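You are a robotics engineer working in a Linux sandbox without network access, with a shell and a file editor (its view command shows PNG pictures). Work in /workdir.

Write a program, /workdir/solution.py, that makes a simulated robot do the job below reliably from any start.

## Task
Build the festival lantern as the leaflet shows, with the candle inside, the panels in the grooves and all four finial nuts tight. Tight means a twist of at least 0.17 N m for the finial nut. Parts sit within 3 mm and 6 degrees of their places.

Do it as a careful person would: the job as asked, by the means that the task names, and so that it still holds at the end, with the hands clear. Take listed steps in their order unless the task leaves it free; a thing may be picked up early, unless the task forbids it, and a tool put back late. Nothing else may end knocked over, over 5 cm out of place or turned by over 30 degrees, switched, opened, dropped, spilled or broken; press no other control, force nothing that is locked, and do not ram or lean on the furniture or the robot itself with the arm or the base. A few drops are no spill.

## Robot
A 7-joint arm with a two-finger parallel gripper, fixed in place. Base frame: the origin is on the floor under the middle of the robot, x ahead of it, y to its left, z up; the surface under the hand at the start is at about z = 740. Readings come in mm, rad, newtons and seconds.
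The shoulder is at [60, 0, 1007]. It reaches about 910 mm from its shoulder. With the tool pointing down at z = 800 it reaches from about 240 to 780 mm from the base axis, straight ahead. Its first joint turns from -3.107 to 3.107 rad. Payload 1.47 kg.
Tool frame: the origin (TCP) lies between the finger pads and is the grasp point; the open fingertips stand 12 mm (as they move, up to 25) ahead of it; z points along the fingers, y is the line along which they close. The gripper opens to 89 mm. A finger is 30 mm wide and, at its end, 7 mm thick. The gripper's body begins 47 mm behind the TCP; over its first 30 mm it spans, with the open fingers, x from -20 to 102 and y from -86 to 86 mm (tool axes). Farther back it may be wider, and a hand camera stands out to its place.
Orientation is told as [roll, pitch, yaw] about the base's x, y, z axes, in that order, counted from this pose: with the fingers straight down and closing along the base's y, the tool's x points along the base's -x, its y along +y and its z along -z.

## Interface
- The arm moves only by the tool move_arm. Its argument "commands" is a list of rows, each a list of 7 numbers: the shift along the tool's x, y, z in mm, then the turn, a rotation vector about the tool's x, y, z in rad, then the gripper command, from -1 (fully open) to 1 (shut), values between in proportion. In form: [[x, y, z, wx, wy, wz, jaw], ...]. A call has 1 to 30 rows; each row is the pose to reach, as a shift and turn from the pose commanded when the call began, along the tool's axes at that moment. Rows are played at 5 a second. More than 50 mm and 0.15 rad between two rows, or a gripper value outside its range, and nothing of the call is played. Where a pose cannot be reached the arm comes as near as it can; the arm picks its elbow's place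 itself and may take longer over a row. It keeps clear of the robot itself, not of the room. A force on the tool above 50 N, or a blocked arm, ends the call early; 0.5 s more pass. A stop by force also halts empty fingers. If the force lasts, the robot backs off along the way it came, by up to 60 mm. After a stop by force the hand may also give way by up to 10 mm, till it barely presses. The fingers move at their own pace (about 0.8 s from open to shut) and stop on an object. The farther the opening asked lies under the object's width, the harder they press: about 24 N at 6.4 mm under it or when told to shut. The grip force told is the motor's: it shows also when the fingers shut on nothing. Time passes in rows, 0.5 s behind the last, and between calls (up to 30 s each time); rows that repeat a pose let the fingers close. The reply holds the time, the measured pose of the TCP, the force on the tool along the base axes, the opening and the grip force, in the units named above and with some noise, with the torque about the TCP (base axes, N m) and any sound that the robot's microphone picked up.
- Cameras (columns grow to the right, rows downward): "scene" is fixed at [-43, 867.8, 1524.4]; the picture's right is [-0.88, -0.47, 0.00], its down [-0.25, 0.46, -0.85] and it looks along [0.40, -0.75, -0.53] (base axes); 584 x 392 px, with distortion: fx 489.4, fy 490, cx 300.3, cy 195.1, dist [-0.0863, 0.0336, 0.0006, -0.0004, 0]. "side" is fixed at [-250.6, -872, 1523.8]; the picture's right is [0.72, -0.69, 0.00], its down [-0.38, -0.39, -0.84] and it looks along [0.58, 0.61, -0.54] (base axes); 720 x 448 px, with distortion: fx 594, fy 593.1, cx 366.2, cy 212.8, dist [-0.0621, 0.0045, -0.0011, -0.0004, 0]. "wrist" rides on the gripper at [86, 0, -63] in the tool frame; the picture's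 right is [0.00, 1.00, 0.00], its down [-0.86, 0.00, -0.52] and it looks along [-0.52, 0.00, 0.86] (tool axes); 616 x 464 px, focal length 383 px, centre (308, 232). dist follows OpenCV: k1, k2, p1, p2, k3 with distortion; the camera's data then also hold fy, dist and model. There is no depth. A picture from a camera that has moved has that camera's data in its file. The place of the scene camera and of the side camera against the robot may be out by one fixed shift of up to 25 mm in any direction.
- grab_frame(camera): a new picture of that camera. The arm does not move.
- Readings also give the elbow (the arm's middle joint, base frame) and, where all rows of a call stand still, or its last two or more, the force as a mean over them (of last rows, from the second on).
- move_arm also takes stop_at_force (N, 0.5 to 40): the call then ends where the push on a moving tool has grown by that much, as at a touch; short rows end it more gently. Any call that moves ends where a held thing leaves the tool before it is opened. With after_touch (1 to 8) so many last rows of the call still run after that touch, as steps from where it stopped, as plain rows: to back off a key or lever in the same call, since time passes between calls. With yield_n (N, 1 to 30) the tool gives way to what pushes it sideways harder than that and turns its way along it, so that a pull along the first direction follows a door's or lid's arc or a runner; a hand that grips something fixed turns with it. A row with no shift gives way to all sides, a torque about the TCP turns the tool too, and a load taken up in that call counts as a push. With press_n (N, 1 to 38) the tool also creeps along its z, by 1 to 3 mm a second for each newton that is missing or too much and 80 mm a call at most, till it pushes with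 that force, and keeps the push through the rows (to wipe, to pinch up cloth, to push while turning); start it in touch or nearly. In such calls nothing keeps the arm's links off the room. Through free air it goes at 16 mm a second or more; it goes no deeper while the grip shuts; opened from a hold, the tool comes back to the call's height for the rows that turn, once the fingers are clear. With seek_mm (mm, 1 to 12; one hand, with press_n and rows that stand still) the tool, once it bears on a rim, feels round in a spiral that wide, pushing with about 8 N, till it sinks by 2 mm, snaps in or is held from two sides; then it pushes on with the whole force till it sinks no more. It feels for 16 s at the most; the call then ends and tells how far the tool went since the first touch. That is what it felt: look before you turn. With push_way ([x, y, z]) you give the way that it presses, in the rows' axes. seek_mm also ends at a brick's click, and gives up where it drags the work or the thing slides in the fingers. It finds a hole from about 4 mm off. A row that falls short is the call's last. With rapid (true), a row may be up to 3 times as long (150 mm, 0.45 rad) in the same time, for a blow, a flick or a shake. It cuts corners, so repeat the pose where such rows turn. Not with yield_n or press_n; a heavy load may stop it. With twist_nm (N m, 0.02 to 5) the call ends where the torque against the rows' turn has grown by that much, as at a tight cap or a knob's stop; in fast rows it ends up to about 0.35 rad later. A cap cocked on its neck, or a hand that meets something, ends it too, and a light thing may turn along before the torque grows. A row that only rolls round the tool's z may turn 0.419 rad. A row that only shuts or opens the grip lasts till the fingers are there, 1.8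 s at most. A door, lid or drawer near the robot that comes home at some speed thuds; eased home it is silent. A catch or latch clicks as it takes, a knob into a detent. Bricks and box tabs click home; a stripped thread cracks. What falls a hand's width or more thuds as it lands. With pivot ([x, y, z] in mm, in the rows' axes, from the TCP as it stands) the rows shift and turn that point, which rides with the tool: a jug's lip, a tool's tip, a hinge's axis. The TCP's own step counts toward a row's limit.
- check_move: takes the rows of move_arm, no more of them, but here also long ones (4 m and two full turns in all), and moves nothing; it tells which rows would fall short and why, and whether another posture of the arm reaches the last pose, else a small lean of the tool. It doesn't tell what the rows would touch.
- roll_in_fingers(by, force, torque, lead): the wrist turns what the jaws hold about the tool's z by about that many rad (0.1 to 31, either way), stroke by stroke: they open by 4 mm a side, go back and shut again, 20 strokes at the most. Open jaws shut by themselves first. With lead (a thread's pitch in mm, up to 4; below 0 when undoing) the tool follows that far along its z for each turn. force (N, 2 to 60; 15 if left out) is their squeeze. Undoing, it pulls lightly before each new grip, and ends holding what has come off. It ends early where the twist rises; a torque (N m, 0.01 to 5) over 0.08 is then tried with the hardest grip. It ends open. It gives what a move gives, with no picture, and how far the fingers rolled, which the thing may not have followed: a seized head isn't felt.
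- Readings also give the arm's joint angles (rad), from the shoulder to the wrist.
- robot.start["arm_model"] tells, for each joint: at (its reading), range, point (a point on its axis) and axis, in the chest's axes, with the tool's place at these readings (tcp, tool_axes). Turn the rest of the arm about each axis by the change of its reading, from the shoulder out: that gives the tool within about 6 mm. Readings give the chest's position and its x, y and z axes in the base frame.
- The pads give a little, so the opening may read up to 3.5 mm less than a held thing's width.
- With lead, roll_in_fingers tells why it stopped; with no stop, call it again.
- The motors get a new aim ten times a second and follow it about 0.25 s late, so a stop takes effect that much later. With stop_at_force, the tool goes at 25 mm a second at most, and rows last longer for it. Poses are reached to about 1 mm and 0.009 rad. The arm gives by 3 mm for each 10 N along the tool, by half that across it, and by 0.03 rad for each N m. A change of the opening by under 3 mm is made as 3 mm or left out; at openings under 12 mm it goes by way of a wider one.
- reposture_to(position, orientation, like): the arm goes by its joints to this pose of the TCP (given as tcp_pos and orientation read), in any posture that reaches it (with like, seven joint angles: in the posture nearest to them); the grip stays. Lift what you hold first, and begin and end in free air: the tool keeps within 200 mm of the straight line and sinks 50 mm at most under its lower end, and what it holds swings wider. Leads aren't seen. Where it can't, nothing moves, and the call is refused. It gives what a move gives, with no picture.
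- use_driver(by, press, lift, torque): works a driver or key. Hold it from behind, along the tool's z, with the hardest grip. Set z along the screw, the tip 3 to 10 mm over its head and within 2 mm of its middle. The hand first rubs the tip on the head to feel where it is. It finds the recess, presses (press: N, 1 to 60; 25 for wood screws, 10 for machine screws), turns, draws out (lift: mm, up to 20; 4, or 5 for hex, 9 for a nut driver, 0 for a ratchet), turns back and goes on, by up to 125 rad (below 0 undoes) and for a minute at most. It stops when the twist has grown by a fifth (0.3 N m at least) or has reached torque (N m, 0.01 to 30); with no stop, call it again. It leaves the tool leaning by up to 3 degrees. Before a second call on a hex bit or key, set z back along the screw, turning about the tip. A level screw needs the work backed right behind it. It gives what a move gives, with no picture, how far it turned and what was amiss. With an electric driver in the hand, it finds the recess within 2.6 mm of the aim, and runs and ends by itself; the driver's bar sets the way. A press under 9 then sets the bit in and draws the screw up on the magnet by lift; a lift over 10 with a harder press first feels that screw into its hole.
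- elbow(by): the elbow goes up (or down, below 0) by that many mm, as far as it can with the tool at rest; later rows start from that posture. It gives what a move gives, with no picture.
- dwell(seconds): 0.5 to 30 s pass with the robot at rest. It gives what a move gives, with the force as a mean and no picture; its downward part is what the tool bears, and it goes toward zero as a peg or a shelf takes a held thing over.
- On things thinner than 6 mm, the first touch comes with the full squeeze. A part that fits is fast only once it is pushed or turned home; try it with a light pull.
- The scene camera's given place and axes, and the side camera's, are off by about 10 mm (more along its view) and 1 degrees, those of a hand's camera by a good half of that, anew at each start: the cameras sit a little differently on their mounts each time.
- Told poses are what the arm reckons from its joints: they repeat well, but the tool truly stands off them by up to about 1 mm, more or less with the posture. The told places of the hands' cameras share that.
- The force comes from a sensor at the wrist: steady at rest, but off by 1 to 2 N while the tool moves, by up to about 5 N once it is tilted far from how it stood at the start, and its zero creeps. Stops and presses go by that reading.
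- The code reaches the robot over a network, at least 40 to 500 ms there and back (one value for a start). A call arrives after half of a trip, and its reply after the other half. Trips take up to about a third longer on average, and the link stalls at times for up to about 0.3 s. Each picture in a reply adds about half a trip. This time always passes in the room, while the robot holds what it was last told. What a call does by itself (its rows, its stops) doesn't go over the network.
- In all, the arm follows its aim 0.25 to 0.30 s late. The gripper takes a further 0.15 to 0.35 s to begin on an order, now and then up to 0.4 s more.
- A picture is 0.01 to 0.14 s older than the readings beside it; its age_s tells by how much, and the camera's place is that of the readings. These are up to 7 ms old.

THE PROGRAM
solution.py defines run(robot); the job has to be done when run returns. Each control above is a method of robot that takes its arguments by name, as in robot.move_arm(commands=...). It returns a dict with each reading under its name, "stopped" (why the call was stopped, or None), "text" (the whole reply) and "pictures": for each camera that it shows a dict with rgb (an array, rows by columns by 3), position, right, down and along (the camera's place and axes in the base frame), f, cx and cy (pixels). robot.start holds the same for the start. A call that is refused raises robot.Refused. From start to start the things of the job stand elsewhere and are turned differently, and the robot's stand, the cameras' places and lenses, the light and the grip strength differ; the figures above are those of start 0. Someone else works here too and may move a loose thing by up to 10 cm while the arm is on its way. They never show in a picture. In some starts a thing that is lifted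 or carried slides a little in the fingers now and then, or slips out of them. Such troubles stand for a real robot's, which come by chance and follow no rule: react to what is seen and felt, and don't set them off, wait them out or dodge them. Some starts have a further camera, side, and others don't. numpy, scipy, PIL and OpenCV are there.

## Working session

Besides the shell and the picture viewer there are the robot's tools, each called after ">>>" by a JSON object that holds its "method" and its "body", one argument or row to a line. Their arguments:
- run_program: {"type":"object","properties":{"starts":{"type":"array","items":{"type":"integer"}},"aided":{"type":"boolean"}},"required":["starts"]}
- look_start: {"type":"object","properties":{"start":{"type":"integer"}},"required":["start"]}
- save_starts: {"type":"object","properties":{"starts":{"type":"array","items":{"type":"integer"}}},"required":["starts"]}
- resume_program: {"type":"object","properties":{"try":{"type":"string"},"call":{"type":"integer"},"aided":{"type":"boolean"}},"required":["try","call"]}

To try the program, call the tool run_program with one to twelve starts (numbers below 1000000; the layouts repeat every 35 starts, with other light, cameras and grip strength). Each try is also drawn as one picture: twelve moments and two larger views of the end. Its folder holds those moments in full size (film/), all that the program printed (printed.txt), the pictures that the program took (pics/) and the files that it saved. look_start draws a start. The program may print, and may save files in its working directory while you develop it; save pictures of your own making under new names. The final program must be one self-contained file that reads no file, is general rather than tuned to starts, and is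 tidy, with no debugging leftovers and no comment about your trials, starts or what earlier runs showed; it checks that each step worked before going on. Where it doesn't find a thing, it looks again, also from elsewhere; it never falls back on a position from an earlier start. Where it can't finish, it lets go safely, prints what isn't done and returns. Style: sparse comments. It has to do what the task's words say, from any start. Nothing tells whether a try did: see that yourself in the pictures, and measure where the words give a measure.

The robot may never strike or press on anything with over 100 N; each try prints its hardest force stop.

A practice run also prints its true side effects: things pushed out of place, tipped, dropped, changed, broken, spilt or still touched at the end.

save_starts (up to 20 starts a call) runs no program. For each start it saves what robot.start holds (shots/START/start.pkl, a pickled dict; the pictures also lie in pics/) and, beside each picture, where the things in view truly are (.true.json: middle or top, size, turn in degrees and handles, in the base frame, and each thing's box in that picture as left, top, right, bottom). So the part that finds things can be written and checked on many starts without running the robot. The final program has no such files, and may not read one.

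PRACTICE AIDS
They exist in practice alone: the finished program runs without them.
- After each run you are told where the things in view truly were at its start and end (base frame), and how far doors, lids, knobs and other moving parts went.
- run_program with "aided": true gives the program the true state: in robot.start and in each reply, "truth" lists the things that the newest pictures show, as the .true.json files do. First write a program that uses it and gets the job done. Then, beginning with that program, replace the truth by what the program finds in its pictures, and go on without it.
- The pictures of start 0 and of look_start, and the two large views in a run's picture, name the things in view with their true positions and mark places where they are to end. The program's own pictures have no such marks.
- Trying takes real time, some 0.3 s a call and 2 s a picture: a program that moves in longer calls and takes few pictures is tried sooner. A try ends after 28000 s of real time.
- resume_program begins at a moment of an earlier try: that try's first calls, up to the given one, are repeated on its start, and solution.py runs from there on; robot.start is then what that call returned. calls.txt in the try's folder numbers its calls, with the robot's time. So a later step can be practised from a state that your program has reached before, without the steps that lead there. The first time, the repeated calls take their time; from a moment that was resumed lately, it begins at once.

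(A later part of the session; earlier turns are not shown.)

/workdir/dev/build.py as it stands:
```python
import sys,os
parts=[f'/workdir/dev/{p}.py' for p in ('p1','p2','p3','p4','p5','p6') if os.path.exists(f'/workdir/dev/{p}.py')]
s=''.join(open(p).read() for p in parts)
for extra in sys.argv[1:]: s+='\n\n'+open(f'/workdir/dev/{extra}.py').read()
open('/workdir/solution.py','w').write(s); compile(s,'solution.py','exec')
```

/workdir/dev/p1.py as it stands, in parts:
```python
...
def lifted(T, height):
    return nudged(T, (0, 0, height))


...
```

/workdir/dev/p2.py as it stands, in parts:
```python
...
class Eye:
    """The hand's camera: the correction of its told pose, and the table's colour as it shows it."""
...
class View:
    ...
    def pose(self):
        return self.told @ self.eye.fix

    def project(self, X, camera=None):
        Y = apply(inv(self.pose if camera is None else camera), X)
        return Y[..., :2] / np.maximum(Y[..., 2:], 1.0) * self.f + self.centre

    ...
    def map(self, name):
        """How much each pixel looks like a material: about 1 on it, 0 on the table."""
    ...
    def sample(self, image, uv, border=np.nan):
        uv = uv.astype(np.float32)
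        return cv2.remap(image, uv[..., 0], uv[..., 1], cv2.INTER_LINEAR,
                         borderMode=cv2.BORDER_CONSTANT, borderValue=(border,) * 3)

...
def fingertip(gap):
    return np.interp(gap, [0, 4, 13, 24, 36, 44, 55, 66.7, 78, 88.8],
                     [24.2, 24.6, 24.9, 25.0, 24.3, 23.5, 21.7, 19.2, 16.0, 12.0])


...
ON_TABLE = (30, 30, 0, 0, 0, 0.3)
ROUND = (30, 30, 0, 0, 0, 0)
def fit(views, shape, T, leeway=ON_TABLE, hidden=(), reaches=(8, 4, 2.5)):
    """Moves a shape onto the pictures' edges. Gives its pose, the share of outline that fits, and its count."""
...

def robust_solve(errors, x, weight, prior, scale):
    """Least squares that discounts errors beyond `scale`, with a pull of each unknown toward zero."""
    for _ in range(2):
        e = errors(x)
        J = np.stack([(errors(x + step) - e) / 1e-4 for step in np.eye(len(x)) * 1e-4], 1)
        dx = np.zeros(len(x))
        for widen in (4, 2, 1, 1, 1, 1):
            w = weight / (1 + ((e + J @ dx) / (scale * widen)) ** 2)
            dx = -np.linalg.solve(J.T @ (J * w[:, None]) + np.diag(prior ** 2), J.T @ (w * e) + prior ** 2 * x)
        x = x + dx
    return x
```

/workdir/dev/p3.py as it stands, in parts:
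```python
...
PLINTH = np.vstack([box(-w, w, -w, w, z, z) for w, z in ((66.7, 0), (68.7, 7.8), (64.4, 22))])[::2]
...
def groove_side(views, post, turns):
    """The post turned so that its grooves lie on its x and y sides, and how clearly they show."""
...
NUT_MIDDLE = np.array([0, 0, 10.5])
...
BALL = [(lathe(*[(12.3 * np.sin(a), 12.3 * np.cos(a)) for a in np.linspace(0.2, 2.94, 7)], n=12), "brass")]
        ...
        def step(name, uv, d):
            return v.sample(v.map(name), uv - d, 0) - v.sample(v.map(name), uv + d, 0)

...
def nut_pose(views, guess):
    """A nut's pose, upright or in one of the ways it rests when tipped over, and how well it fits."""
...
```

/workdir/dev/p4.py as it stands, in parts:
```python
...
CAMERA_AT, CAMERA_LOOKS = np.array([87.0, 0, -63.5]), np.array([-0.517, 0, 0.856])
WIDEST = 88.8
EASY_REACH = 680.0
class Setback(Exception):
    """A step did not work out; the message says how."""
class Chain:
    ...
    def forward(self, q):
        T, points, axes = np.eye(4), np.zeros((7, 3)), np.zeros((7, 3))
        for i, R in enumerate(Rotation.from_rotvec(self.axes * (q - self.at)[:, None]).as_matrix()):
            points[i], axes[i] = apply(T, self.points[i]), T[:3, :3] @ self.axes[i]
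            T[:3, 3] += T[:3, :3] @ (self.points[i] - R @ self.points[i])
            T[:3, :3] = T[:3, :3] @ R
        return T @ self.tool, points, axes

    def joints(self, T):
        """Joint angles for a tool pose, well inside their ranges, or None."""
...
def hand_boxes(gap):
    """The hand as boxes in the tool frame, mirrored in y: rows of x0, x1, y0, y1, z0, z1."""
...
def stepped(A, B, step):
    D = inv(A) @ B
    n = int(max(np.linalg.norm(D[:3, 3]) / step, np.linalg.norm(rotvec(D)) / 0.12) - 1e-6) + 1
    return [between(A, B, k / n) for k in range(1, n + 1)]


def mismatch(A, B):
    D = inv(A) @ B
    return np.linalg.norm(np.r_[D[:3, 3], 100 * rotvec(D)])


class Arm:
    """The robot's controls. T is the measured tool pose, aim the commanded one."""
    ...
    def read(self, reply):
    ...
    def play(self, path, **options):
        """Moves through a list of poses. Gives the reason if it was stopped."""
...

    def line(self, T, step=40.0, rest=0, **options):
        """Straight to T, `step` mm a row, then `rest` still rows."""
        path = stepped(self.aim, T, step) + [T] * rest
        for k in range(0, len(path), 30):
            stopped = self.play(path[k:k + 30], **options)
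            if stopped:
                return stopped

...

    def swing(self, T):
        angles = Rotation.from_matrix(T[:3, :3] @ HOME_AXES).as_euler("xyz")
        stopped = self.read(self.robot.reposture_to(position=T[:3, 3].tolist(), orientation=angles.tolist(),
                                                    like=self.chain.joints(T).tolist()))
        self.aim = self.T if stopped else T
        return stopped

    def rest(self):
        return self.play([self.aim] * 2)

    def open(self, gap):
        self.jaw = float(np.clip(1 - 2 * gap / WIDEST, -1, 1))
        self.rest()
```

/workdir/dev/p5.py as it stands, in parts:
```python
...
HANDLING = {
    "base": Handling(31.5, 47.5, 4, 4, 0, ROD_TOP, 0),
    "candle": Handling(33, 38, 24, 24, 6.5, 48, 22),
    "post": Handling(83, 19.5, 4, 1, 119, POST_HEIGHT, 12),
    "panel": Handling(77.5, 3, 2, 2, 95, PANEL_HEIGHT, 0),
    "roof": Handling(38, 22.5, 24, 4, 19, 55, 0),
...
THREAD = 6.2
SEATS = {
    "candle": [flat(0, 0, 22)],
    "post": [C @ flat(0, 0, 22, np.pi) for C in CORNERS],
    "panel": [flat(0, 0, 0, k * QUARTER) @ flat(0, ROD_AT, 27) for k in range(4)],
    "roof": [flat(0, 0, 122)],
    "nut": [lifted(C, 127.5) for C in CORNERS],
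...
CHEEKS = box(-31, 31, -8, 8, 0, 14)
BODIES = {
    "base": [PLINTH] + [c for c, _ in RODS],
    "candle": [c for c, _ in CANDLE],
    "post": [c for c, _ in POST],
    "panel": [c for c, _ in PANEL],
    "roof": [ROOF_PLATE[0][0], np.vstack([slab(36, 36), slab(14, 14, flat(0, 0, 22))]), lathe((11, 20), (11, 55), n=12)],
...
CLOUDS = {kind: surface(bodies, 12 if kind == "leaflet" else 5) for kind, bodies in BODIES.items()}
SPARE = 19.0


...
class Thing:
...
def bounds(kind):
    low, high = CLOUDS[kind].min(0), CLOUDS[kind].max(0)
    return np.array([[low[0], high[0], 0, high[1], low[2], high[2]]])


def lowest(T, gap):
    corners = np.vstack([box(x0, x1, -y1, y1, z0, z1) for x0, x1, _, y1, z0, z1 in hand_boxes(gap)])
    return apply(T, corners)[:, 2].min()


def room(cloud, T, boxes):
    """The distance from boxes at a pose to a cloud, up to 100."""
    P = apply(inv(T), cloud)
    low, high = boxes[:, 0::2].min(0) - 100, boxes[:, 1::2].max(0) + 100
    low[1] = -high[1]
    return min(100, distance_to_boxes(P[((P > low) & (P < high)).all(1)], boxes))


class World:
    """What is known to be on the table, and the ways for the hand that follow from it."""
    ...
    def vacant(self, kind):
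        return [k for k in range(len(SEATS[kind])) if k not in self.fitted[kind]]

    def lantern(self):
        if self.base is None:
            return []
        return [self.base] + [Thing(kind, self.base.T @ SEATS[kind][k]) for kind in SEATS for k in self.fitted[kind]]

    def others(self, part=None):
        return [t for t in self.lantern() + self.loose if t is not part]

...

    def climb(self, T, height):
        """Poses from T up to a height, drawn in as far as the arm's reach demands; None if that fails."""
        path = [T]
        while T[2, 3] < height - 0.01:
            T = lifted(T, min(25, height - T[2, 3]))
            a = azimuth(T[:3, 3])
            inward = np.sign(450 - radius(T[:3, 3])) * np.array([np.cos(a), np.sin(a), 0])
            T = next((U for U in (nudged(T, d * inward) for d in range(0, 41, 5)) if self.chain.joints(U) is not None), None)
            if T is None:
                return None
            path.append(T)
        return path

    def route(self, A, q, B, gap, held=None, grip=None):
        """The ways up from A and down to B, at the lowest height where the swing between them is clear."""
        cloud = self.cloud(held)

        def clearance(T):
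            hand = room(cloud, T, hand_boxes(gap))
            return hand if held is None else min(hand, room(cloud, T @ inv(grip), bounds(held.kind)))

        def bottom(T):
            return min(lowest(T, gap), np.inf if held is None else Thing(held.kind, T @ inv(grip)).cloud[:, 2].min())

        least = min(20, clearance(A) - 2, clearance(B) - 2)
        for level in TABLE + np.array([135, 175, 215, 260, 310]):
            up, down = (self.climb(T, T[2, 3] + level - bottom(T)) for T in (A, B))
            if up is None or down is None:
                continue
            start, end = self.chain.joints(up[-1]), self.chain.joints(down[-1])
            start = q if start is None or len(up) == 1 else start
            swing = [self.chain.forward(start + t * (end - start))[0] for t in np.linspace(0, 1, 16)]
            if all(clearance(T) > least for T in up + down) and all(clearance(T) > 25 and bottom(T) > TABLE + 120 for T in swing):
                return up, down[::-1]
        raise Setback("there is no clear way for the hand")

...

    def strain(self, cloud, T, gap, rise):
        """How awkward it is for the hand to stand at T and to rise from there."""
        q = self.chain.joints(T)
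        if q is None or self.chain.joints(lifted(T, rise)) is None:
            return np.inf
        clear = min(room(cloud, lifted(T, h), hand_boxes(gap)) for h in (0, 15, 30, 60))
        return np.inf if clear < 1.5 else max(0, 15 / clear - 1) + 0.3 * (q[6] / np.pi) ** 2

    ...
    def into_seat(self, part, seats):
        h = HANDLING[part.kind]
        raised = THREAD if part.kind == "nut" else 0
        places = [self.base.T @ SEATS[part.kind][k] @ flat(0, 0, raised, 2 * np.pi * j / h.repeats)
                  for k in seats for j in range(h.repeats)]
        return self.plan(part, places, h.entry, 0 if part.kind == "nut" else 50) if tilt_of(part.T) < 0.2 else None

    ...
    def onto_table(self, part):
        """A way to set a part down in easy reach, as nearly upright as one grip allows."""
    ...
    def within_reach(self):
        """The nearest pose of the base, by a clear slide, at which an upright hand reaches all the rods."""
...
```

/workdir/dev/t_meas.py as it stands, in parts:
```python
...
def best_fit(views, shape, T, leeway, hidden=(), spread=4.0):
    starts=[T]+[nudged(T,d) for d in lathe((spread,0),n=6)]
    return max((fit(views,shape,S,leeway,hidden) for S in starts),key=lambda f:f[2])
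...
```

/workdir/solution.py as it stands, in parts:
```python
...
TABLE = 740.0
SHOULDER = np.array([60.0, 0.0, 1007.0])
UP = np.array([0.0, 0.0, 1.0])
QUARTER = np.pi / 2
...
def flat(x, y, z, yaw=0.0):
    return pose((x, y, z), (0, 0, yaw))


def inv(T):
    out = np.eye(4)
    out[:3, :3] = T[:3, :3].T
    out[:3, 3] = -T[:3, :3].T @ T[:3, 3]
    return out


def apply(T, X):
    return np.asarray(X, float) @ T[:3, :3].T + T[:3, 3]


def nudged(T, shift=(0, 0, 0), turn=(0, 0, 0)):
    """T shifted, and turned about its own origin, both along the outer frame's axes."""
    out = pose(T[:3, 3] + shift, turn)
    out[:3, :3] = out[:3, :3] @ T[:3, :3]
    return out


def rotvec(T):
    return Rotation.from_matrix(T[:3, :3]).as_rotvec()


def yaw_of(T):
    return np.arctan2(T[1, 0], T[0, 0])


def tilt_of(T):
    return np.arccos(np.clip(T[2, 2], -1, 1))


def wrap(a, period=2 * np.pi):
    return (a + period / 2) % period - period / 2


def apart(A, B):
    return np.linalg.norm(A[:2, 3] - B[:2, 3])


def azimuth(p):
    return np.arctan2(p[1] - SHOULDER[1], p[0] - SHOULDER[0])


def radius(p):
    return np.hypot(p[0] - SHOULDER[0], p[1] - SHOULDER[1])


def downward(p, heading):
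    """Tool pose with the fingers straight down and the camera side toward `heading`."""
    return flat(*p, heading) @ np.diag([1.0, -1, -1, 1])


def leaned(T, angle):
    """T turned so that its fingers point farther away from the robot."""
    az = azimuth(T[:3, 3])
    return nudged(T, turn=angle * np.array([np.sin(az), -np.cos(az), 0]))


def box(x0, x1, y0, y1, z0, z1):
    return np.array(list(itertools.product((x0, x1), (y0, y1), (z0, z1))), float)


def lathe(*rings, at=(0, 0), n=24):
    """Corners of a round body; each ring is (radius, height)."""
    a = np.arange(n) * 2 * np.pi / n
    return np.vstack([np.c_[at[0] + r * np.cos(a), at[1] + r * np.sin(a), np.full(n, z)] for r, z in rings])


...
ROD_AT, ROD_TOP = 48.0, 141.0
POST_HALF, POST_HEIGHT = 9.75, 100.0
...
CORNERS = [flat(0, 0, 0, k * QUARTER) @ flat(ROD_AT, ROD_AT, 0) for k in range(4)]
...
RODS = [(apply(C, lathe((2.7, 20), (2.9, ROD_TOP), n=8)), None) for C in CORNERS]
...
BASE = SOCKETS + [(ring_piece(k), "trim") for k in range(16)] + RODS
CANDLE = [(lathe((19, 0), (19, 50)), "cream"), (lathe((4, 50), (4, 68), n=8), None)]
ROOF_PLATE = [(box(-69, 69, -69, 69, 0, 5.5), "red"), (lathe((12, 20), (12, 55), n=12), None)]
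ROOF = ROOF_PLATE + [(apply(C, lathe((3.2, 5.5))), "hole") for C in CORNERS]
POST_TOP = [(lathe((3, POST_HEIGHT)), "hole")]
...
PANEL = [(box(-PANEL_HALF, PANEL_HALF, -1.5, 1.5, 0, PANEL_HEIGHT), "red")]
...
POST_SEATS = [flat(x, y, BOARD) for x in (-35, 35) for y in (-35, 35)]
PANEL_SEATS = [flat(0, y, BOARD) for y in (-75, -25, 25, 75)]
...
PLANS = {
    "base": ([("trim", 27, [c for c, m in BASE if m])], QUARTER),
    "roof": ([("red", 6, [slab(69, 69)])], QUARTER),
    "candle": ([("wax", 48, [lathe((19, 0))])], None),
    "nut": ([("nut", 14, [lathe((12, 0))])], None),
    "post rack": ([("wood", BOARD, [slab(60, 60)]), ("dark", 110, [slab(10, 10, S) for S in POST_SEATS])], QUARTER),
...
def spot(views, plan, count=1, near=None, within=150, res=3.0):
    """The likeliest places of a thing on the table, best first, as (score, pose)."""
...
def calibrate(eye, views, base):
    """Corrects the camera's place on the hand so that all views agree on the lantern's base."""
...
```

```bash
cd /workdir && python3 - <<'E'
p=open('dev/p2.py').read()
p=p.replace('''def robust_solve(''','''def best_fit(views, shape, T, leeway, hidden):
    """The fit with the most outline behind it, from T and from places a little round it."""
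    starts = [T] + [nudged(T, d) for d in lathe((4.5, 0), n=6)]
    return max((fit(views, shape, S, leeway, hidden) for S in starts), key=lambda f: f[2])


def robust_solve(''')
open('dev/p2.py','w').write(p)

p=open('dev/p5.py').read()
# routes: new opening for the swing and the way down
old=p[p.index('    def route(self'):p.index('    def strain(self')]
new='''    def route(self, A, q, B, gaps, held, grip):
        """The ways up from A and down to B, at the lowest height where the swing between them is clear."""
        cloud = self.cloud(held)

        def clearance(T, gap):
            hand = room(cloud, T, hand_boxes(gap))
            return hand if held is None else min(hand, room(cloud, T @ inv(grip), bounds(held.kind)))

        def bottom(T):
            return min(lowest(T, gaps[1]), np.inf if held is None else Thing(held.kind, T @ inv(grip)).cloud[:, 2].min())

        least = [min(15, clearance(T, gap) - 3) for T, gap in zip((A, B), gaps)]
        for level in TABLE + np.array([125, 170, 215, 260, 310]):
            ways = [self.climb(T, T[2, 3] + level - bottom(T)) for T in (A, B)]
            if None in ways:
                continue
            start, end = (self.chain.joints(way[-1]) for way in ways)
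            if end is None:
                continue
            start = q if start is None or len(ways[0]) == 1 else start
            swing = [self.chain.forward(start + t * (end - start))[0] for t in np.linspace(0, 1, 16)]
            if (all(clearance(T, max(gaps)) > 22 and bottom(T) > TABLE + 115 for T in swing)
                    and all(clearance(T, gap) > need for way, gap, need in zip(ways, gaps, least) for T in way)):
                return ways[0][1:], ways[1][::-1]
        raise Setback("there is no clear way for the hand")

    def viewpoint(self, cloud, target, heading, distance):
        """A tool pose that points at a target from about that far, or None."""
        for back, lean in itertools.product((0, 50, 100), (0, 0.2, 0.4, 0.6, 0.8)):
            T = leaned(downward(target, heading), lean) @ pose((0, 0, -distance - back))
            if self.chain.joints(lifted(T, 20)) is not None and self.chain.joints(T) is not None:
                if room(cloud, T, hand_boxes(WIDEST)) > 30:
                    return T

    def viewpoints(self, target, headings, distance):
        """Two tool poses from which the camera sees a point from different sides."""
        cloud, found = self.cloud(), []
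        beyond = cloud[(np.linalg.norm(cloud - target, axis=1) > 45) & (cloud[:, 2] > target[2] + 10)] - target
        for heading in headings:
            T = self.viewpoint(cloud, target, heading, distance)
            if T is not None:
                sight = apply(T, CAMERA_AT) - target
                blocked = (np.linalg.norm(np.cross(beyond, sight), axis=1) < 18 * np.linalg.norm(sight)).any()
                found.append((2 * blocked + np.linalg.norm(sight) / 100 + 0.2 * abs(wrap(heading - azimuth(target))), heading, T))
        if len(found) < 2:
            raise Setback("the camera can't get a view")
        pair = min(itertools.combinations(found, 2), key=lambda f: f[0][0] + f[1][0] + abs(abs(wrap(f[0][1] - f[1][1])) - QUARTER))
        return [T for _, _, T in pair]

'''
p=p.replace(old,new)
p=p.replace('''    def climb(self, T, height):''','''    def take_stock(self, views):
        """Finds all the loose things anew."""
        self.loose = []

        def find(kind, least, count=1):
            hidden = [X for t in self.others() if kind != "nut" or t.kind not in BOARDS for X in t.bodies]
            places = spot(views, PLANS[kind], count, res=4 if kind == "leaflet" else 3, hidden=hidden)
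            self.loose += [Thing(kind, T) for score, T in places if score > least]
            return self.loose[-1].T if places[0][0] > least else None

        def fill(rack, kind, seats, material, outline):
            for S in seats if rack is not None else ():
                top = apply(rack @ S, outline)[None]
                seen = np.array([v.sample(np.clip(v.map(material), 0, 1), v.project(top)).mean() for v in views])
                if not np.isfinite(seen).any() or np.nanmedian(seen) > 0.4:
                    self.loose.append(Thing(kind, rack @ S))

        find("leaflet", 0.55)
        if self.vacant("roof"):
            find("roof", 0.55)
        posts, _, panels = find("post rack", 0.5), find("nut board", 0.6), find("panel rack", 0.3)
        if self.vacant("post"):
            fill(posts, "post", POST_SEATS, "dark", lathe((5, POST_HEIGHT - 5), n=6))
        if self.vacant("panel"):
            fill(panels, "panel", PANEL_SEATS, "red", box(-30, 30, 0, 0, 80, 85))
        if self.vacant("candle"):
            find("candle", 0.45)
        if self.vacant("nut"):
            find("nut", 0.35, len(self.vacant("nut")))

    def measure(self, part, views, known=False):
        """A part's pose from close views, or None if it isn't about where it was thought to be."""
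        near = [t for t in self.others(part) if apart(t.T, part.T) < 180]
        if part.kind == "nut":
            score, T = spot(views, PLANS["nut"], near=Thing("nut", pose(part.middle)).T, within=30, res=1.5)[0]
            if score < 0.35:
                return None
            if known:
                middle = fit(views, BALL, pose(apply(part.T, NUT_MIDDLE)), ROUND, reaches=(14, 8, 5, 5))[0]
                return nudged(part.T, middle[:3, 3] - apply(part.T, NUT_MIDDLE))
            T, score = nut_pose(views, T)
            return T if score > 6 else None
        shape, leeway = {"candle": (CANDLE, ROUND), "post": (POST_TOP, ROUND), "roof": (ROOF, ON_TABLE),
                         "panel": (PANEL, (30, 30, 0, 0.01, 0.01, 0.1)), "base": (BASE, ON_TABLE)}[part.kind]
        hidden = [] if part.kind == "post" else [X for t in near if t.kind not in BOARDS + ("leaflet",) for X in t.bodies]
        if part.kind == "panel":
            hidden.append(apply(part.T, CHEEKS))
        T, share, _ = best_fit(views, shape, part.T, leeway, hidden)
        if share < 0.55:
            return None
        if part.kind == "post" and not known:
            T = groove_side(views, T, np.radians(np.arange(0, 360, 4)))[0]
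        return T

    def lantern_shape(self):
        """What shows best of the lantern as far as it is built, in the base's frame."""
        if self.fitted["roof"]:
            return [(apply(SEATS["roof"][0], corners), material) for corners, material in ROOF_PLATE]
        parts = [(apply(SEATS[kind][k], corners), None if kind == "candle" else "dark")
                 for kind in ("candle", "post", "panel") for k in self.fitted[kind] for corners in BODIES[kind]]
        return parts + ([(PLINTH, "dark")] + RODS if self.fitted["post"] else BASE)

    def climb(self, T, height):''')
p=p.replace('SPARE = 19.0\n','BOARDS = ("post rack", "panel rack", "nut board")\nSPARE = 19.0\n')
open('dev/p5.py','w').write(p)

p=open('dev/p4.py').read()
old=p[p.index('    def line(self, T'):p.index('    def swing(self')]
p=p.replace(old,'''    def follow(self, path, step=45.0, rest=0, **options):
        """Straight from pose to pose, at most `step` mm a row, then `rest` still rows."""
        rows = [T for A, B in zip([self.aim] + path, path) for T in stepped(A, B, step)] + path[-1:] * rest
        for k in range(0, len(rows), 30):
            stopped = self.play(rows[k:k + 30], **options)
            if stopped:
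                return stopped

''')
p=p.replace('''    def rest(self):
        return self.play([self.aim] * 2)

    def open(self, gap):
        self.jaw = float(np.clip(1 - 2 * gap / WIDEST, -1, 1))
        self.rest()''','''    def open(self, gap):
        jaw = float(np.clip(1 - 2 * gap / WIDEST, -1, 1))
        if jaw != self.jaw:
            self.jaw = jaw
            self.play([self.aim] * 2)

    def roll(self, angle, **options):
        stopped = self.read(self.robot.roll_in_fingers(by=angle, **options))
        self.aim, self.jaw = self.T, 1 - 2 * self.gap / WIDEST
        return stopped''')
open('dev/p4.py','w').write(p)
E
cat > dev/p6.py <<'E'


# ---------------------------------------------------------------- the job

SEARCH = np.vstack([np.zeros(3), lathe((1.3, 0), n=6), lathe((2.6, 0), n=12)])
VIEW_DISTANCE = {"candle": 110, "post": 90, "panel": 90, "roof": 110, "nut": 125, "base": 80}
TIGHTEN, TIGHT = 0.22, 0.2
PITCH = 1.0
TRIES = 7


class Job:
    def __init__(self, robot):
        self.robot, self.arm = robot, Arm(robot)
        self.world = World(self.arm.chain)
        self.eye, self.calibrated, self.rounds, self.misses = None, False, 0, 0
        self.held = self.grip = None
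        self.bias, self.tight = np.zeros(3), set()

    # moving and looking

    def check_hold(self):
        if self.held and abs(self.arm.gap - HANDLING[self.held.kind].width) > min(4, HANDLING[self.held.kind].width / 2):
            kind, self.held = self.held.kind, None
            raise Setback(f"the {kind} has left the fingers")

    def expect_free(self, stopped):
        self.check_hold()
        if stopped:
            raise Setback(f"a move was {stopped}")

    def travel(self, T, gap=WIDEST):
        """Up, over and down to T. An empty hand opens to `gap` on the way."""
        arm = self.arm
        up, down = self.world.route(arm.aim, arm.q, T, (arm.gap, arm.gap if self.held else gap), self.held, self.grip)
        self.expect_free(arm.follow(up, step=30))
        if not self.held:
            arm.open(gap)
        if mismatch(arm.aim, down[0]) > 1:
            self.expect_free(arm.swing(down[0]))
        self.expect_free(arm.follow(down, step=12, rest=1, **({"stop_at_force": 8} if len(down) > 1 else {})))

    def snap(self):
        return self.robot.grab_frame(camera="wrist")["pictures"]["wrist"], self.arm.T, self.arm.gap

    def look(self, T=None):
        if T is not None:
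            self.travel(T)
        picture, tool, gap = self.snap()
        return View(picture, self.eye, tool, gap)

    def survey(self):
        """Looks over the whole table, from other places each time, and finds everything on it."""
        ring, offset = ((520, 0), (420, 12), (580, 6), (470, -7))[self.rounds % 4]
        self.rounds += 1
        angles, shots = np.radians(np.arange(-55, 96, 25) + offset), []
        for a in angles[::1 if azimuth(self.arm.p) < angles.mean() else -1]:
            self.travel(leaned(downward([SHOULDER[0] + ring * np.cos(a), ring * np.sin(a), TABLE + 440], a), 0.54))
            shots.append(self.snap())
        self.eye = self.eye or Eye([picture["rgb"] for picture, _, _ in shots])
        views = [View(picture, self.eye, tool, gap) for picture, tool, gap in shots]
        if self.calibrated:
            self.find_lantern(views)
        else:
            self.find_base(views)
        self.world.take_stock(views)
        if self.world.ground is None:
            self.world.ground = ConvexHull(self.world.cloud()[:, :2]).equations

    def find_base(self, views):
        """Finds the bare base, and corrects the camera's place by views all round it."""
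        world = self.world
        score, T = max((spot([v], PLANS["base"])[0] for v in views), key=lambda found: found[0])
        if score < 0.15:
            raise Setback("the base isn't to be seen")
        world.base = Thing("base", T)
        world.take_stock(views)
        places = [world.viewpoint(world.cloud(), T[:3, 3] + 30 * UP, azimuth(T[:3, 3]) + turn, 180) for turn in (-2.4, -0.8, 0.8, 2.4)]
        world.base.T, share = calibrate(self.eye, views + [self.look(P) for P in places if P is not None], T)
        self.calibrated = share > 0.6
        if not self.calibrated:
            self.eye.fix = np.eye(4)
            raise Setback("the views of the base don't agree")

    def fit_lantern(self, views, T):
        hidden = [X for t in self.world.loose if t.kind in SEATS and t is not self.held and apart(t.T, T) < 250 for X in t.bodies]
        if self.held:
            hidden += [X for v in views for X in Thing(self.held.kind, v.tool @ inv(self.grip)).bodies]
        return best_fit(views, self.world.lantern_shape(), T, ON_TABLE, hidden)

    def find_lantern(self, views):
        """Follows the lantern if it has been moved."""
        world = self.world
        T, share, _ = self.fit_lantern(views, world.base.T)
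        if share > 0.5 and apart(T, world.base.T) < 3:
            return
        guess = spot(views, PLANS["base"], near=world.base.T, within=200, res=2.0)[0][1]
        T, share, _ = max((self.fit_lantern(views, guess @ flat(0, 0, 0, k * QUARTER)) for k in range(4)), key=lambda f: f[2])
        if share < 0.4:
            raise Setback("the lantern isn't to be seen")
        world.base.T = T

    def check_lantern(self):
        """Makes sure from where the hand is that the lantern stands as thought. Gives how it has moved."""
        world = self.world
        T, share, _ = self.fit_lantern([self.look()], world.base.T)
        if share < 0.4:
            raise Setback("the lantern isn't where it was")
        moved = T @ inv(world.base.T)
        if max(apart(T @ C, world.base.T @ C) for C in CORNERS) < 1.8:
            return np.eye(4)
        world.base.T = T
        return moved

    def examine(self, part):
        top = apply(part.T, (0, 0, HANDLING[part.kind].top))
        headings = yaw_of(part.T) + QUARTER * np.arange(4) if part.kind == "panel" else azimuth(top) + np.arange(-3, 4) * np.pi / 4
        T = self.world.measure(part, [self.look(P) for P in self.world.viewpoints(top, headings, VIEW_DISTANCE[part.kind])])
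        if T is None:
            raise Setback(f"the {part.kind} isn't where it was")
        part.T = T

    # handling

    def take(self, part, T):
        arm, width = self.arm, HANDLING[part.kind].width
        way = self.world.climb(T, T[2, 3] + (125 if part.kind == "base" else 65))
        if way is None:
            raise Setback(f"the {part.kind} is out of reach")
        self.travel(way[-1], width + SPARE)
        seen = self.world.measure(part, [self.look()], known=True)
        if seen is None or apart(seen, part.T) > 4:
            raise Setback(f"the {part.kind} has moved")
        self.expect_free(arm.follow(way[::-1], step=4, stop_at_force=5))
        arm.open(0)
        if abs(arm.gap - width) > min(3.5, width / 2):
            arm.open(width + SPARE)
            raise Setback(f"the fingers didn't get the {part.kind}")
        self.held, self.grip = part, inv(part.T) @ T

    def release(self):
        self.arm.open(HANDLING[self.held.kind].width + SPARE - 4)
        self.held = None

    def lower(self, T, marks, depth):
        """Straight down to `depth` under T, slowly near the marked heights. True if it met something."""
        heights, h = [], self.arm.aim[2, 3] - T[2, 3]
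        while h > -depth:
            h -= 1.5 if any(-5 < h - mark < 11 for mark in marks) else 5
            heights.append(h)
        stopped = self.arm.follow([lifted(T, h) for h in heights], stop_at_force=6)
        self.check_hold()
        return bool(stopped)

    def feel_in(self, T, entry):
        """Lowers the held part until the tool is at T, trying all round till it goes in. Gives how short it stays."""
        arm = self.arm
        for offset in SEARCH:
            aim, height = nudged(T, self.bias + offset), arm.aim[2, 3] - T[2, 3] + 3
            self.expect_free(arm.follow([lifted(arm.aim, 3), lifted(aim, height)], step=10))
            if not self.lower(aim, (entry, 0), 5):
                raise Setback(f"the {self.held.kind} found no seat")
            if arm.p[2] - T[2, 3] < 5.5:
                self.bias = self.bias + offset / 2
                return arm.p[2] - T[2, 3]
        raise Setback(f"the {self.held.kind} doesn't go in")

    def height_of(self, part, heading):
        """Feels with the fingertips how far a part's top stands above where it should."""
        arm, h = self.arm, HANDLING[part.kind]
        T = downward(apply(part.T, (0, 0, h.top + fingertip(h.probe))) + self.bias, heading)
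        self.expect_free(arm.follow([lifted(arm.aim, T[2, 3] + 14 - arm.aim[2, 3]), lifted(T, 14)], step=15))
        arm.open(h.probe)
        return arm.p[2] - T[2, 3] if self.lower(T, (0,), 4) else -np.inf

    def set_down(self, plan):
        self.travel(lifted(plan.leave, 25))
        if not self.lower(plan.leave, (0,), 8):
            raise Setback(f"the {self.held.kind} found no table under it")
        self.held.T = plan.place
        self.release()

    def draw_near(self):
        """Slides the base toward the robot if an upright hand can't reach its farthest rod."""
        world = self.world
        if max(radius((world.base.T @ C)[:3, 3]) for C in CORNERS) < EASY_REACH:
            return
        plan = world.plan(world.base, [world.within_reach()], 0, 20)
        if plan is None:
            raise Setback("the base is out of reach")
        self.take(world.base, plan.take)
        stopped = self.arm.follow([plan.leave], step=8, rest=1, stop_at_force=20)
        world.base.T = self.arm.aim @ inv(self.grip)
        self.release()
        self.expect_free(stopped)
        self.examine(world.base)

    def install(self, kind):
        """Fetches one part and seats it in the lantern."""
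        arm, world, h = self.arm, self.world, HANDLING[kind]
        parts = sorted((t for t in world.loose if t.kind == kind), key=lambda t: radius(t.middle))
        if not parts:
            raise Setback(f"no {kind} is to be seen")
        part = parts[self.misses // 2 % len(parts)]
        for _ in range(5):
            self.examine(part)
            plan = world.into_seat(part, world.vacant(kind))
            if plan:
                break
            plan = world.onto_table(part) if kind != "panel" else None
            if plan is None:
                raise Setback(f"the hand finds no grip on the {kind}")
            self.take(part, plan.take)
            self.set_down(plan)
        else:
            raise Setback(f"the {kind} doesn't stay upright")
        seat = min(world.vacant(kind), key=lambda k: apart(world.base.T @ SEATS[kind][k], plan.place))
        self.take(part, plan.take)
        self.expect_free(arm.follow([lifted(arm.aim, 25)], step=8))
        self.travel(lifted(plan.leave, max(h.entry + 15, ROD_TOP + 12 + TABLE - plan.place[2, 3])))
        T = self.check_lantern() @ plan.leave
        short = self.feel_in(T, h.entry)
        self.release()
        world.loose.remove(part)
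        world.fitted[kind].append(seat)
        if kind == "nut":
            self.screw(seat)
        elif short > 1.5:
            excess = self.height_of(Thing(kind, world.base.T @ SEATS[kind][seat]), yaw_of(T))
            if abs(excess) > 2:
                raise Setback(f"the {kind} stands {excess:.0f} mm high")

    def screw(self, seat):
        """Runs the nut between the open fingers down its rod and tightens it."""
        arm, nut = self.arm, Thing("nut", self.world.base.T @ SEATS["nut"][seat])
        home = downward(apply(nut.T, (0, 0, 28)) + self.bias, azimuth(nut.middle))
        self.expect_free(arm.follow([lifted(home, THREAD)], step=10))
        for _ in range(5):
            if arm.roll(31, force=15, torque=TIGHTEN, lead=PITCH):
                break
            self.expect_free(arm.follow([lifted(home, max(1.5, arm.p[2] - home[2, 3]))], step=10))
        self.check_nut(seat)

    def check_nut(self, seat):
        """Tries a nut's twist and feels that it has come down onto the roof."""
        arm, nut = self.arm, Thing("nut", self.world.base.T @ SEATS["nut"][seat])
        home = downward(apply(nut.T, (0, 0, 28)) + self.bias, azimuth(nut.middle))
        self.expect_free(arm.follow([home], step=10))
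        arm.open(0)
        gripped = abs(arm.gap - HANDLING["nut"].width) < 3.5
        firm = gripped and arm.play([home @ flat(0, 0, 0, 0.02 * k) for k in range(1, 16)], twist_nm=TIGHT)
        arm.open(HANDLING["nut"].width + 12)
        if firm and abs(self.height_of(nut, azimuth(nut.middle))) < 2:
            self.tight.add(seat)
        else:
            raise Setback("the nut isn't tight")

    # the whole

    def persist(self, step, *arguments):
        """Does a step; after a setback, looks at everything again and tries anew."""
        for self.misses in range(TRIES):
            try:
                if self.misses:
                    self.recover()
                    self.survey()
                return step(*arguments)
            except (Setback, self.robot.Refused) as why:
                print(f"Setback: {why}")
        raise Setback(f"gave up after {TRIES} tries")

    def recover(self):
        if self.held:
            raise RuntimeError("held")

    def build(self):
        arm = self.arm
        arm.follow((self.world.climb(arm.aim, TABLE + 380) or [arm.aim]))
        self.persist(lambda: self.calibrated or self.survey())
        self.persist(self.draw_near)
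        for kind in SEATS:
            while self.world.vacant(kind):
                self.persist(self.install, kind)

    def step_back(self):
        arm = self.arm
        arm.follow(self.world.climb(arm.aim, TABLE + 300) or [arm.aim], step=25)
        arm.open(WIDEST)


def run(robot):
    job = Job(robot)
    try:
        job.build()
    except Setback as why:
        print(f"Not done: {why}")
    job.step_back()
E
cat > dev/dbg.py <<'E'
import pickle, time as _time, traceback
np.set_printoptions(precision=1,suppress=True,linewidth=170)
_LOG=open('log.txt','w'); _SH=[]; _J=[None]
def L(*a):
    J=_J[0]; print(f"[{J.arm.reply['time_s']:.0f}s]",*a,file=_LOG,flush=True)
def ps(T): return f"({T[0,3]:.1f},{T[1,3]:.1f},{T[2,3]:.1f} y{np.degrees(yaw_of(T)):.1f} t{np.degrees(tilt_of(T)):.0f})" if T is not None else None
def _wrap(cls,name,before=None,after=None):
    f=getattr(cls,name)
    def g(self,*a,**k):
        if before: before(self,*a,**k)
        try: r=f(self,*a,**k)
        except Setback as e:
            if not getattr(e,'seen',0): e.seen=1; L('!! SETBACK in',name,e,ps(_J[0].arm.T),'gap',_J[0].arm.gap); _save()
            raise
        if after: after(self,r,*a,**k)
        return r
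    setattr(cls,name,g)
def _save():
    J=_J[0]; pickle.dump(dict(shots=_SH,fix=J.eye.fix if J.eye else None,grey=J.eye.grey if J.eye else None),open('shots.pkl','wb'))
def _state(J):
    W=J.world
    return dict(base=None if W.base is None else W.base.T.copy(),fitted={k:list(v) for k,v in W.fitted.items()},loose=[(t.kind,t.T.copy()) for t in W.loose],held=W.loose.index(J.held) if J.held in W.loose else None,grip=J.grip)
def _snap(J):
    r=J.robot.grab_frame(camera='wrist'); p=r['pictures']['wrist']
    q={k:v for k,v in p.items() if k!='rgb'}; q['png']=cv2.imencode('.png',p['rgb'])[1]
    who=[f.name for f in traceback.extract_stack() if f.name in('survey','find_base','examine','take','check_lantern','check_load')][-1:]
    _SH.append(dict(q,tool=J.arm.T.copy(),gap=J.arm.gap,name=who[0] if who else '?',state=_state(J),truth=r.get('truth'),t=J.arm.reply['time_s']))
    return p,J.arm.T,J.arm.gap
Job.snap=_snap
_wrap(Job,'__init__',after=lambda s,r,*a:_J.__setitem__(0,s))
_wrap(Job,'survey',after=lambda s,r:L('survey',len(_SH),'base',ps(s.world.base.T),[(t.kind,*t.T[:2,3].round().astype(int).tolist()) for t in s.world.loose]))
_wrap(Job,'find_base',after=lambda s,r,v:L('calibrated',s.eye.fix[:3,3],np.degrees(rotvec(s.eye.fix))))
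_wrap(Job,'examine',after=lambda s,r,p:L('examine',len(_SH),p.kind,ps(p.T)))
_wrap(Job,'take',after=lambda s,r,p,T:L('take',p.kind,ps(T),'gap',s.arm.gap,'grip',s.arm.reply['finger_force']))
_wrap(Job,'fit_lantern',after=lambda s,r,v,T:L('  lantern',len(_SH),ps(r[0]),f'd{apart(r[0],s.world.base.T):.1f} share {r[1]:.2f}/{r[2]}'))
_wrap(Job,'lower',after=lambda s,r,T,m,d:L('  lower',r,f'short {s.arm.p[2]-T[2,3]:.1f}',s.arm.p,s.arm.force,'gap',s.arm.gap))
_wrap(Job,'feel_in',after=lambda s,r,T,e:L('in',f'{r:.1f}','bias',s.bias))
_wrap(Job,'height_of',after=lambda s,r,*a:L('height',f'{r:.1f}'))
_wrap(Job,'set_down',after=lambda s,r,p:L('set down',ps(p.place)))
_wrap(Job,'travel'); _wrap(Job,'install'); _wrap(Job,'check_nut'); _wrap(Job,'draw_near'); _wrap(Job,'check_lantern')
_wrap(World,'measure',after=lambda s,r,p,v,**k:k and L('  recheck',len(_SH),ps(r),None if r is None else round(apart(r,p.T),1)))
_wrap(Arm,'roll',after=lambda s,r,*a,**k:L('roll',s.reply.get('fingers rolled'),s.p,r,s.reply.get('sound')))
def _play(s,r,path,**k):
    if 'twist_nm' in k: L('twist',r,s.reply['wrist_torque'],s.reply['finger_force'])
    elif r and 'force on the tool' not in r: L('stop:',r)
    if s.reply.get('sound'): L('sound',s.reply['sound'])
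_wrap(Arm,'play',after=_play)
_wrap(Arm,'swing',after=lambda s,r,T:(r or s.reply.get('sound')) and L('swing:',r,s.reply.get('sound')))
_run=run
def run(robot):
    t0=_time.time()
    try: _run(robot)
    except Exception: print(traceback.format_exc()[-600:]); L(traceback.format_exc())
    _save(); J=_J[0]
    print('END',{k:len(v) for k,v in J.world.fitted.items()},'tight',len(J.tight),f"{J.arm.reply['time_s']:.0f}s real {_time.time()-t0:.0f}s cpu {_time.process_time():.0f}")
E
python3 dev/build.py dbg && wc solution.py
```

```text
 1384  8023 63777 solution.py
```

>>> {"method": "run_program", "body": {
  "starts": [0]
}}

```text
start 0: the program ran to its end; ended at 585 s after 305 calls; force stops 0; side effects: none; picture: runs/014_start0/film.png
truly, at the start (base frame, mm): lantern base middle [532.0, -158.0, 810.0], turned -65.0 degrees; electric candle middle [382.0, -17.0, 774.0], turned -77.0 degrees; lantern roof middle [608.0, 44.0, 767.0], turned 6.0 degrees; grooved post middle [402.0, 249.0, 802.0], turned -53.0 degrees; grooved post middle [444.0, 193.0, 802.0], turned 37.0 degrees; grooved post middle [346.0, 207.0, 802.0], turned 127.0 degrees; grooved post middle [388.0, 151.0, 802.0], turned -143.0 degrees; lantern panel middle [416.0, -360.0, 799.0], turned -92.0 degrees; lantern panel middle [466.0, -362.0, 799.0], turned -92.0 degrees; lantern panel middle [516.0, -363.0, 799.0], turned -92.0 degrees; lantern panel middle [566.0, -365.0, 799.0], turned -92.0 degrees; finial nut middle [381.0, -240.0, 752.0], turned -67.0 degrees; finial nut middle [302.0, -323.0, 752.0], turned 16.0 degrees; finial nut middle [323.0, -380.0, 752.0], turned 130.0 degrees; finial nut middle [334.0, -259.0, 752.0], turned 106.0 degrees; panel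 holder middle [492.0, -363.0, 753.0], turned -92.0 degrees
truly, at the end (base frame, mm): lantern base middle [532.0, -158.0, 810.0], turned -65.0 degrees; electric candle middle [532.0, -159.0, 796.0], turned -52.0 degrees; lantern roof middle [608.0, 44.0, 767.0], turned 6.0 degrees; grooved post middle [468.0, -135.0, 812.0], turned -65.0 degrees; grooved post middle [650.0, -78.0, 750.0], turned 96.0 degrees; grooved post middle [509.0, -222.0, 812.0], turned 25.0 degrees; grooved post middle [555.0, -94.0, 812.0], turned -155.0 degrees; lantern panel middle [416.0, -360.0, 799.0], turned -92.0 degrees; lantern panel middle [466.0, -362.0, 799.0], turned -92.0 degrees; lantern panel middle [516.0, -363.0, 799.0], turned -92.0 degrees; lantern panel middle [566.0, -365.0, 799.0], turned -92.0 degrees; finial nut middle [381.0, -240.0, 752.0], turned -67.0 degrees; finial nut middle [302.0, -323.0, 752.0], turned 16.0 degrees; finial nut middle [323.0, -380.0, 752.0], turned 130.0 degrees; finial nut middle [334.0, -259.0, 752.0], turned 106.0 degrees; post holder middle [395.0, 199.0, 755.0], turned -53.0 degrees
Setback: the post has left the fingers
Setback: the post isn't where it was
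Setback: the post isn't where it was
Setback: the post isn't where it was
Setback: the post isn't where it was
Setback: the post isn't where it was
Setback: the post isn't where it was
Not done: gave up after 7 tries
END {'candle': 1, 'post': 3, 'panel': 0, 'roof': 0, 'nut': 0} tight 0 585s real 510s cpu 55
```

```bash
cd /workdir
cut -c1-220 runs/014_start0/log.txt | head -90
```

```text
[63s] calibrated [2.1 1.3 4.9] [ 0.5 -0.6  0.2]
[63s] survey 11 base (531.7,-158.2,740.0 y25.1 t0) [('leaflet', 722, -152), ('roof', 608, 42), ('post rack', 395, 201), ('nut board', 479, -459), ('panel rack', 494, -363), ('post', 388, 152), ('post', 346, 208), ('post'
[81s] examine 13 candle (381.6,-17.8,740.0 y0.0 t0)
[91s]   recheck 14 (381.7,-18.0,740.0 y0.0 t0) 0.2
[98s] take candle (381.6,-17.8,789.1 y0.0 t180) gap 37.5 grip 23.8
[108s]   lantern 15 (531.9,-158.3,740.0 y25.1 t0) d0.3 share 0.91/493
[119s]   lower True short -0.1 [ 531.8 -158.4  811. ] [0.1 0.2 0.7] gap 37.5
[119s] in -0.1 bias [0. 0. 0.]
[134s] examine 17 post (346.2,206.5,752.0 y128.5 t0)
[140s]   recheck 18 (346.3,206.3,752.0 y128.5 t0) 0.2
[147s] take post (346.2,206.5,852.0 y38.5 t180) gap 20.0 grip 24.3
[157s]   lantern 19 (532.0,-158.3,740.0 y25.1 t0) d0.4 share 0.98/258
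[169s]   lower True short -0.1 [ 508.6 -221.7  861.9] [ 0.1 -0.1  0.3] gap 20.0
[169s] in -0.1 bias [0. 0. 0.]
[184s] examine 21 post (388.0,150.2,752.0 y-143.5 t0)
[190s]   recheck 22 (388.1,150.4,752.0 y-143.5 t0) 0.3
[197s] take post (388.0,150.2,852.0 y36.5 t180) gap 20.0 grip 23.7
[206s]   lantern 23 (531.9,-157.6,740.0 y25.3 t0) d0.6 share 0.80/170
[219s]   lower True short -0.4 [554.7 -94.1 861.6] [ 0.1 -0.1  0.2] gap 20.0
[219s] in -0.4 bias [0. 0. 0.]
[234s] examine 25 post (401.9,248.3,752.0 y-51.5 t0)
[240s]   recheck 26 (402.1,248.2,752.0 y-51.5 t0) 0.3
[247s] take post (401.9,248.3,852.0 y38.5 t180) gap 20.0 grip 24.3
[256s]   lantern 27 (531.7,-157.6,740.0 y25.5 t0) d0.6 share 0.70/138
[268s]   lower True short -0.5 [ 468.2 -135.1  861.5] [0.4 0.1 0.5] gap 20.0
[268s] in -0.5 bias [0. 0. 0.]
[283s] examine 29 post (443.9,192.3,752.0 y36.5 t0)
[291s]   recheck 30 (443.9,192.4,752.0 y36.5 t0) 0.1
[298s] take post (443.9,192.3,852.0 y-53.5 t180) gap 20.0 grip 24.0
[306s] swing: the held thing left the tool; the commanded pose is now the measured one None
[306s] !! SETBACK in travel the post has left the fingers (594.9,-100.6,1015.1 y12.0 t180) gap 0.0
[333s]   lantern 37 (532.2,-158.3,740.0 y25.2 t0) d0.5 share 0.83/418
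[333s] survey 37 base (531.7,-158.2,740.0 y25.1 t0) [('leaflet', 722, -152), ('roof', 608, 42), ('post rack', 395, 198), ('nut board', 479, -459), ('panel rack', 494, -360), ('post', 388, 149), ('panel', 569, -360), ('pa
[348s] !! SETBACK in examine the post isn't where it was (387.3,149.4,942.0 y24.5 t180) gap 88.8
[380s]   lantern 46 (532.6,-158.3,740.0 y25.2 t0) d0.9 share 0.93/346
[380s] survey 46 base (531.7,-158.2,740.0 y25.1 t0) [('leaflet', 722, -152), ('roof', 608, 42), ('post rack', 395, 201), ('nut board', 482, -459), ('panel rack', 494, -363), ('post', 388, 152), ('post', 346, 208), ('pane
[395s] !! SETBACK in examine the post isn't where it was (387.9,151.7,942.0 y24.8 t180) gap 88.8
[427s]   lantern 55 (532.4,-158.3,740.0 y25.1 t0) d0.7 share 0.87/467
[427s] survey 55 base (531.7,-158.2,740.0 y25.1 t0) [('leaflet', 722, -152), ('roof', 608, 42), ('post rack', 395, 198), ('nut board', 479, -459), ('panel rack', 491, -363), ('post', 388, 149), ('post', 444, 191), ('post
[442s] !! SETBACK in examine the post isn't where it was (402.3,247.0,941.8 y35.7 t180) gap 88.8
[475s]   lantern 64 (532.3,-158.3,740.0 y25.2 t0) d0.6 share 0.86/388
[475s] survey 64 base (531.7,-158.2,740.0 y25.1 t0) [('leaflet', 722, -152), ('roof', 608, 42), ('post rack', 395, 198), ('nut board', 482, -459), ('panel rack', 494, -363), ('post', 402, 247), ('panel', 569, -363), ('pa
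[492s] !! SETBACK in examine the post isn't where it was (402.3,246.7,942.2 y35.8 t180) gap 88.8
[524s]   lantern 73 (532.0,-158.3,740.0 y25.2 t0) d0.4 share 0.84/425
[524s] survey 73 base (531.7,-158.2,740.0 y25.1 t0) [('leaflet', 722, -152), ('roof', 608, 42), ('post rack', 395, 198), ('nut board', 479, -459), ('panel rack', 494, -360), ('post', 388, 149), ('panel', 569, -360), ('pa
[539s] !! SETBACK in examine the post isn't where it was (387.8,149.3,941.8 y24.5 t180) gap 88.8
[567s]   lantern 82 (532.5,-158.4,740.0 y25.2 t0) d0.9 share 0.90/337
[567s] survey 82 base (531.7,-158.2,740.0 y25.1 t0) [('leaflet', 722, -152), ('roof', 608, 42), ('post rack', 395, 201), ('nut board', 482, -459), ('panel rack', 494, -363), ('post', 388, 152), ('post', 346, 208), ('pane
[582s] !! SETBACK in examine the post isn't where it was (387.7,152.4,942.1 y24.9 t180) gap 88.8
```

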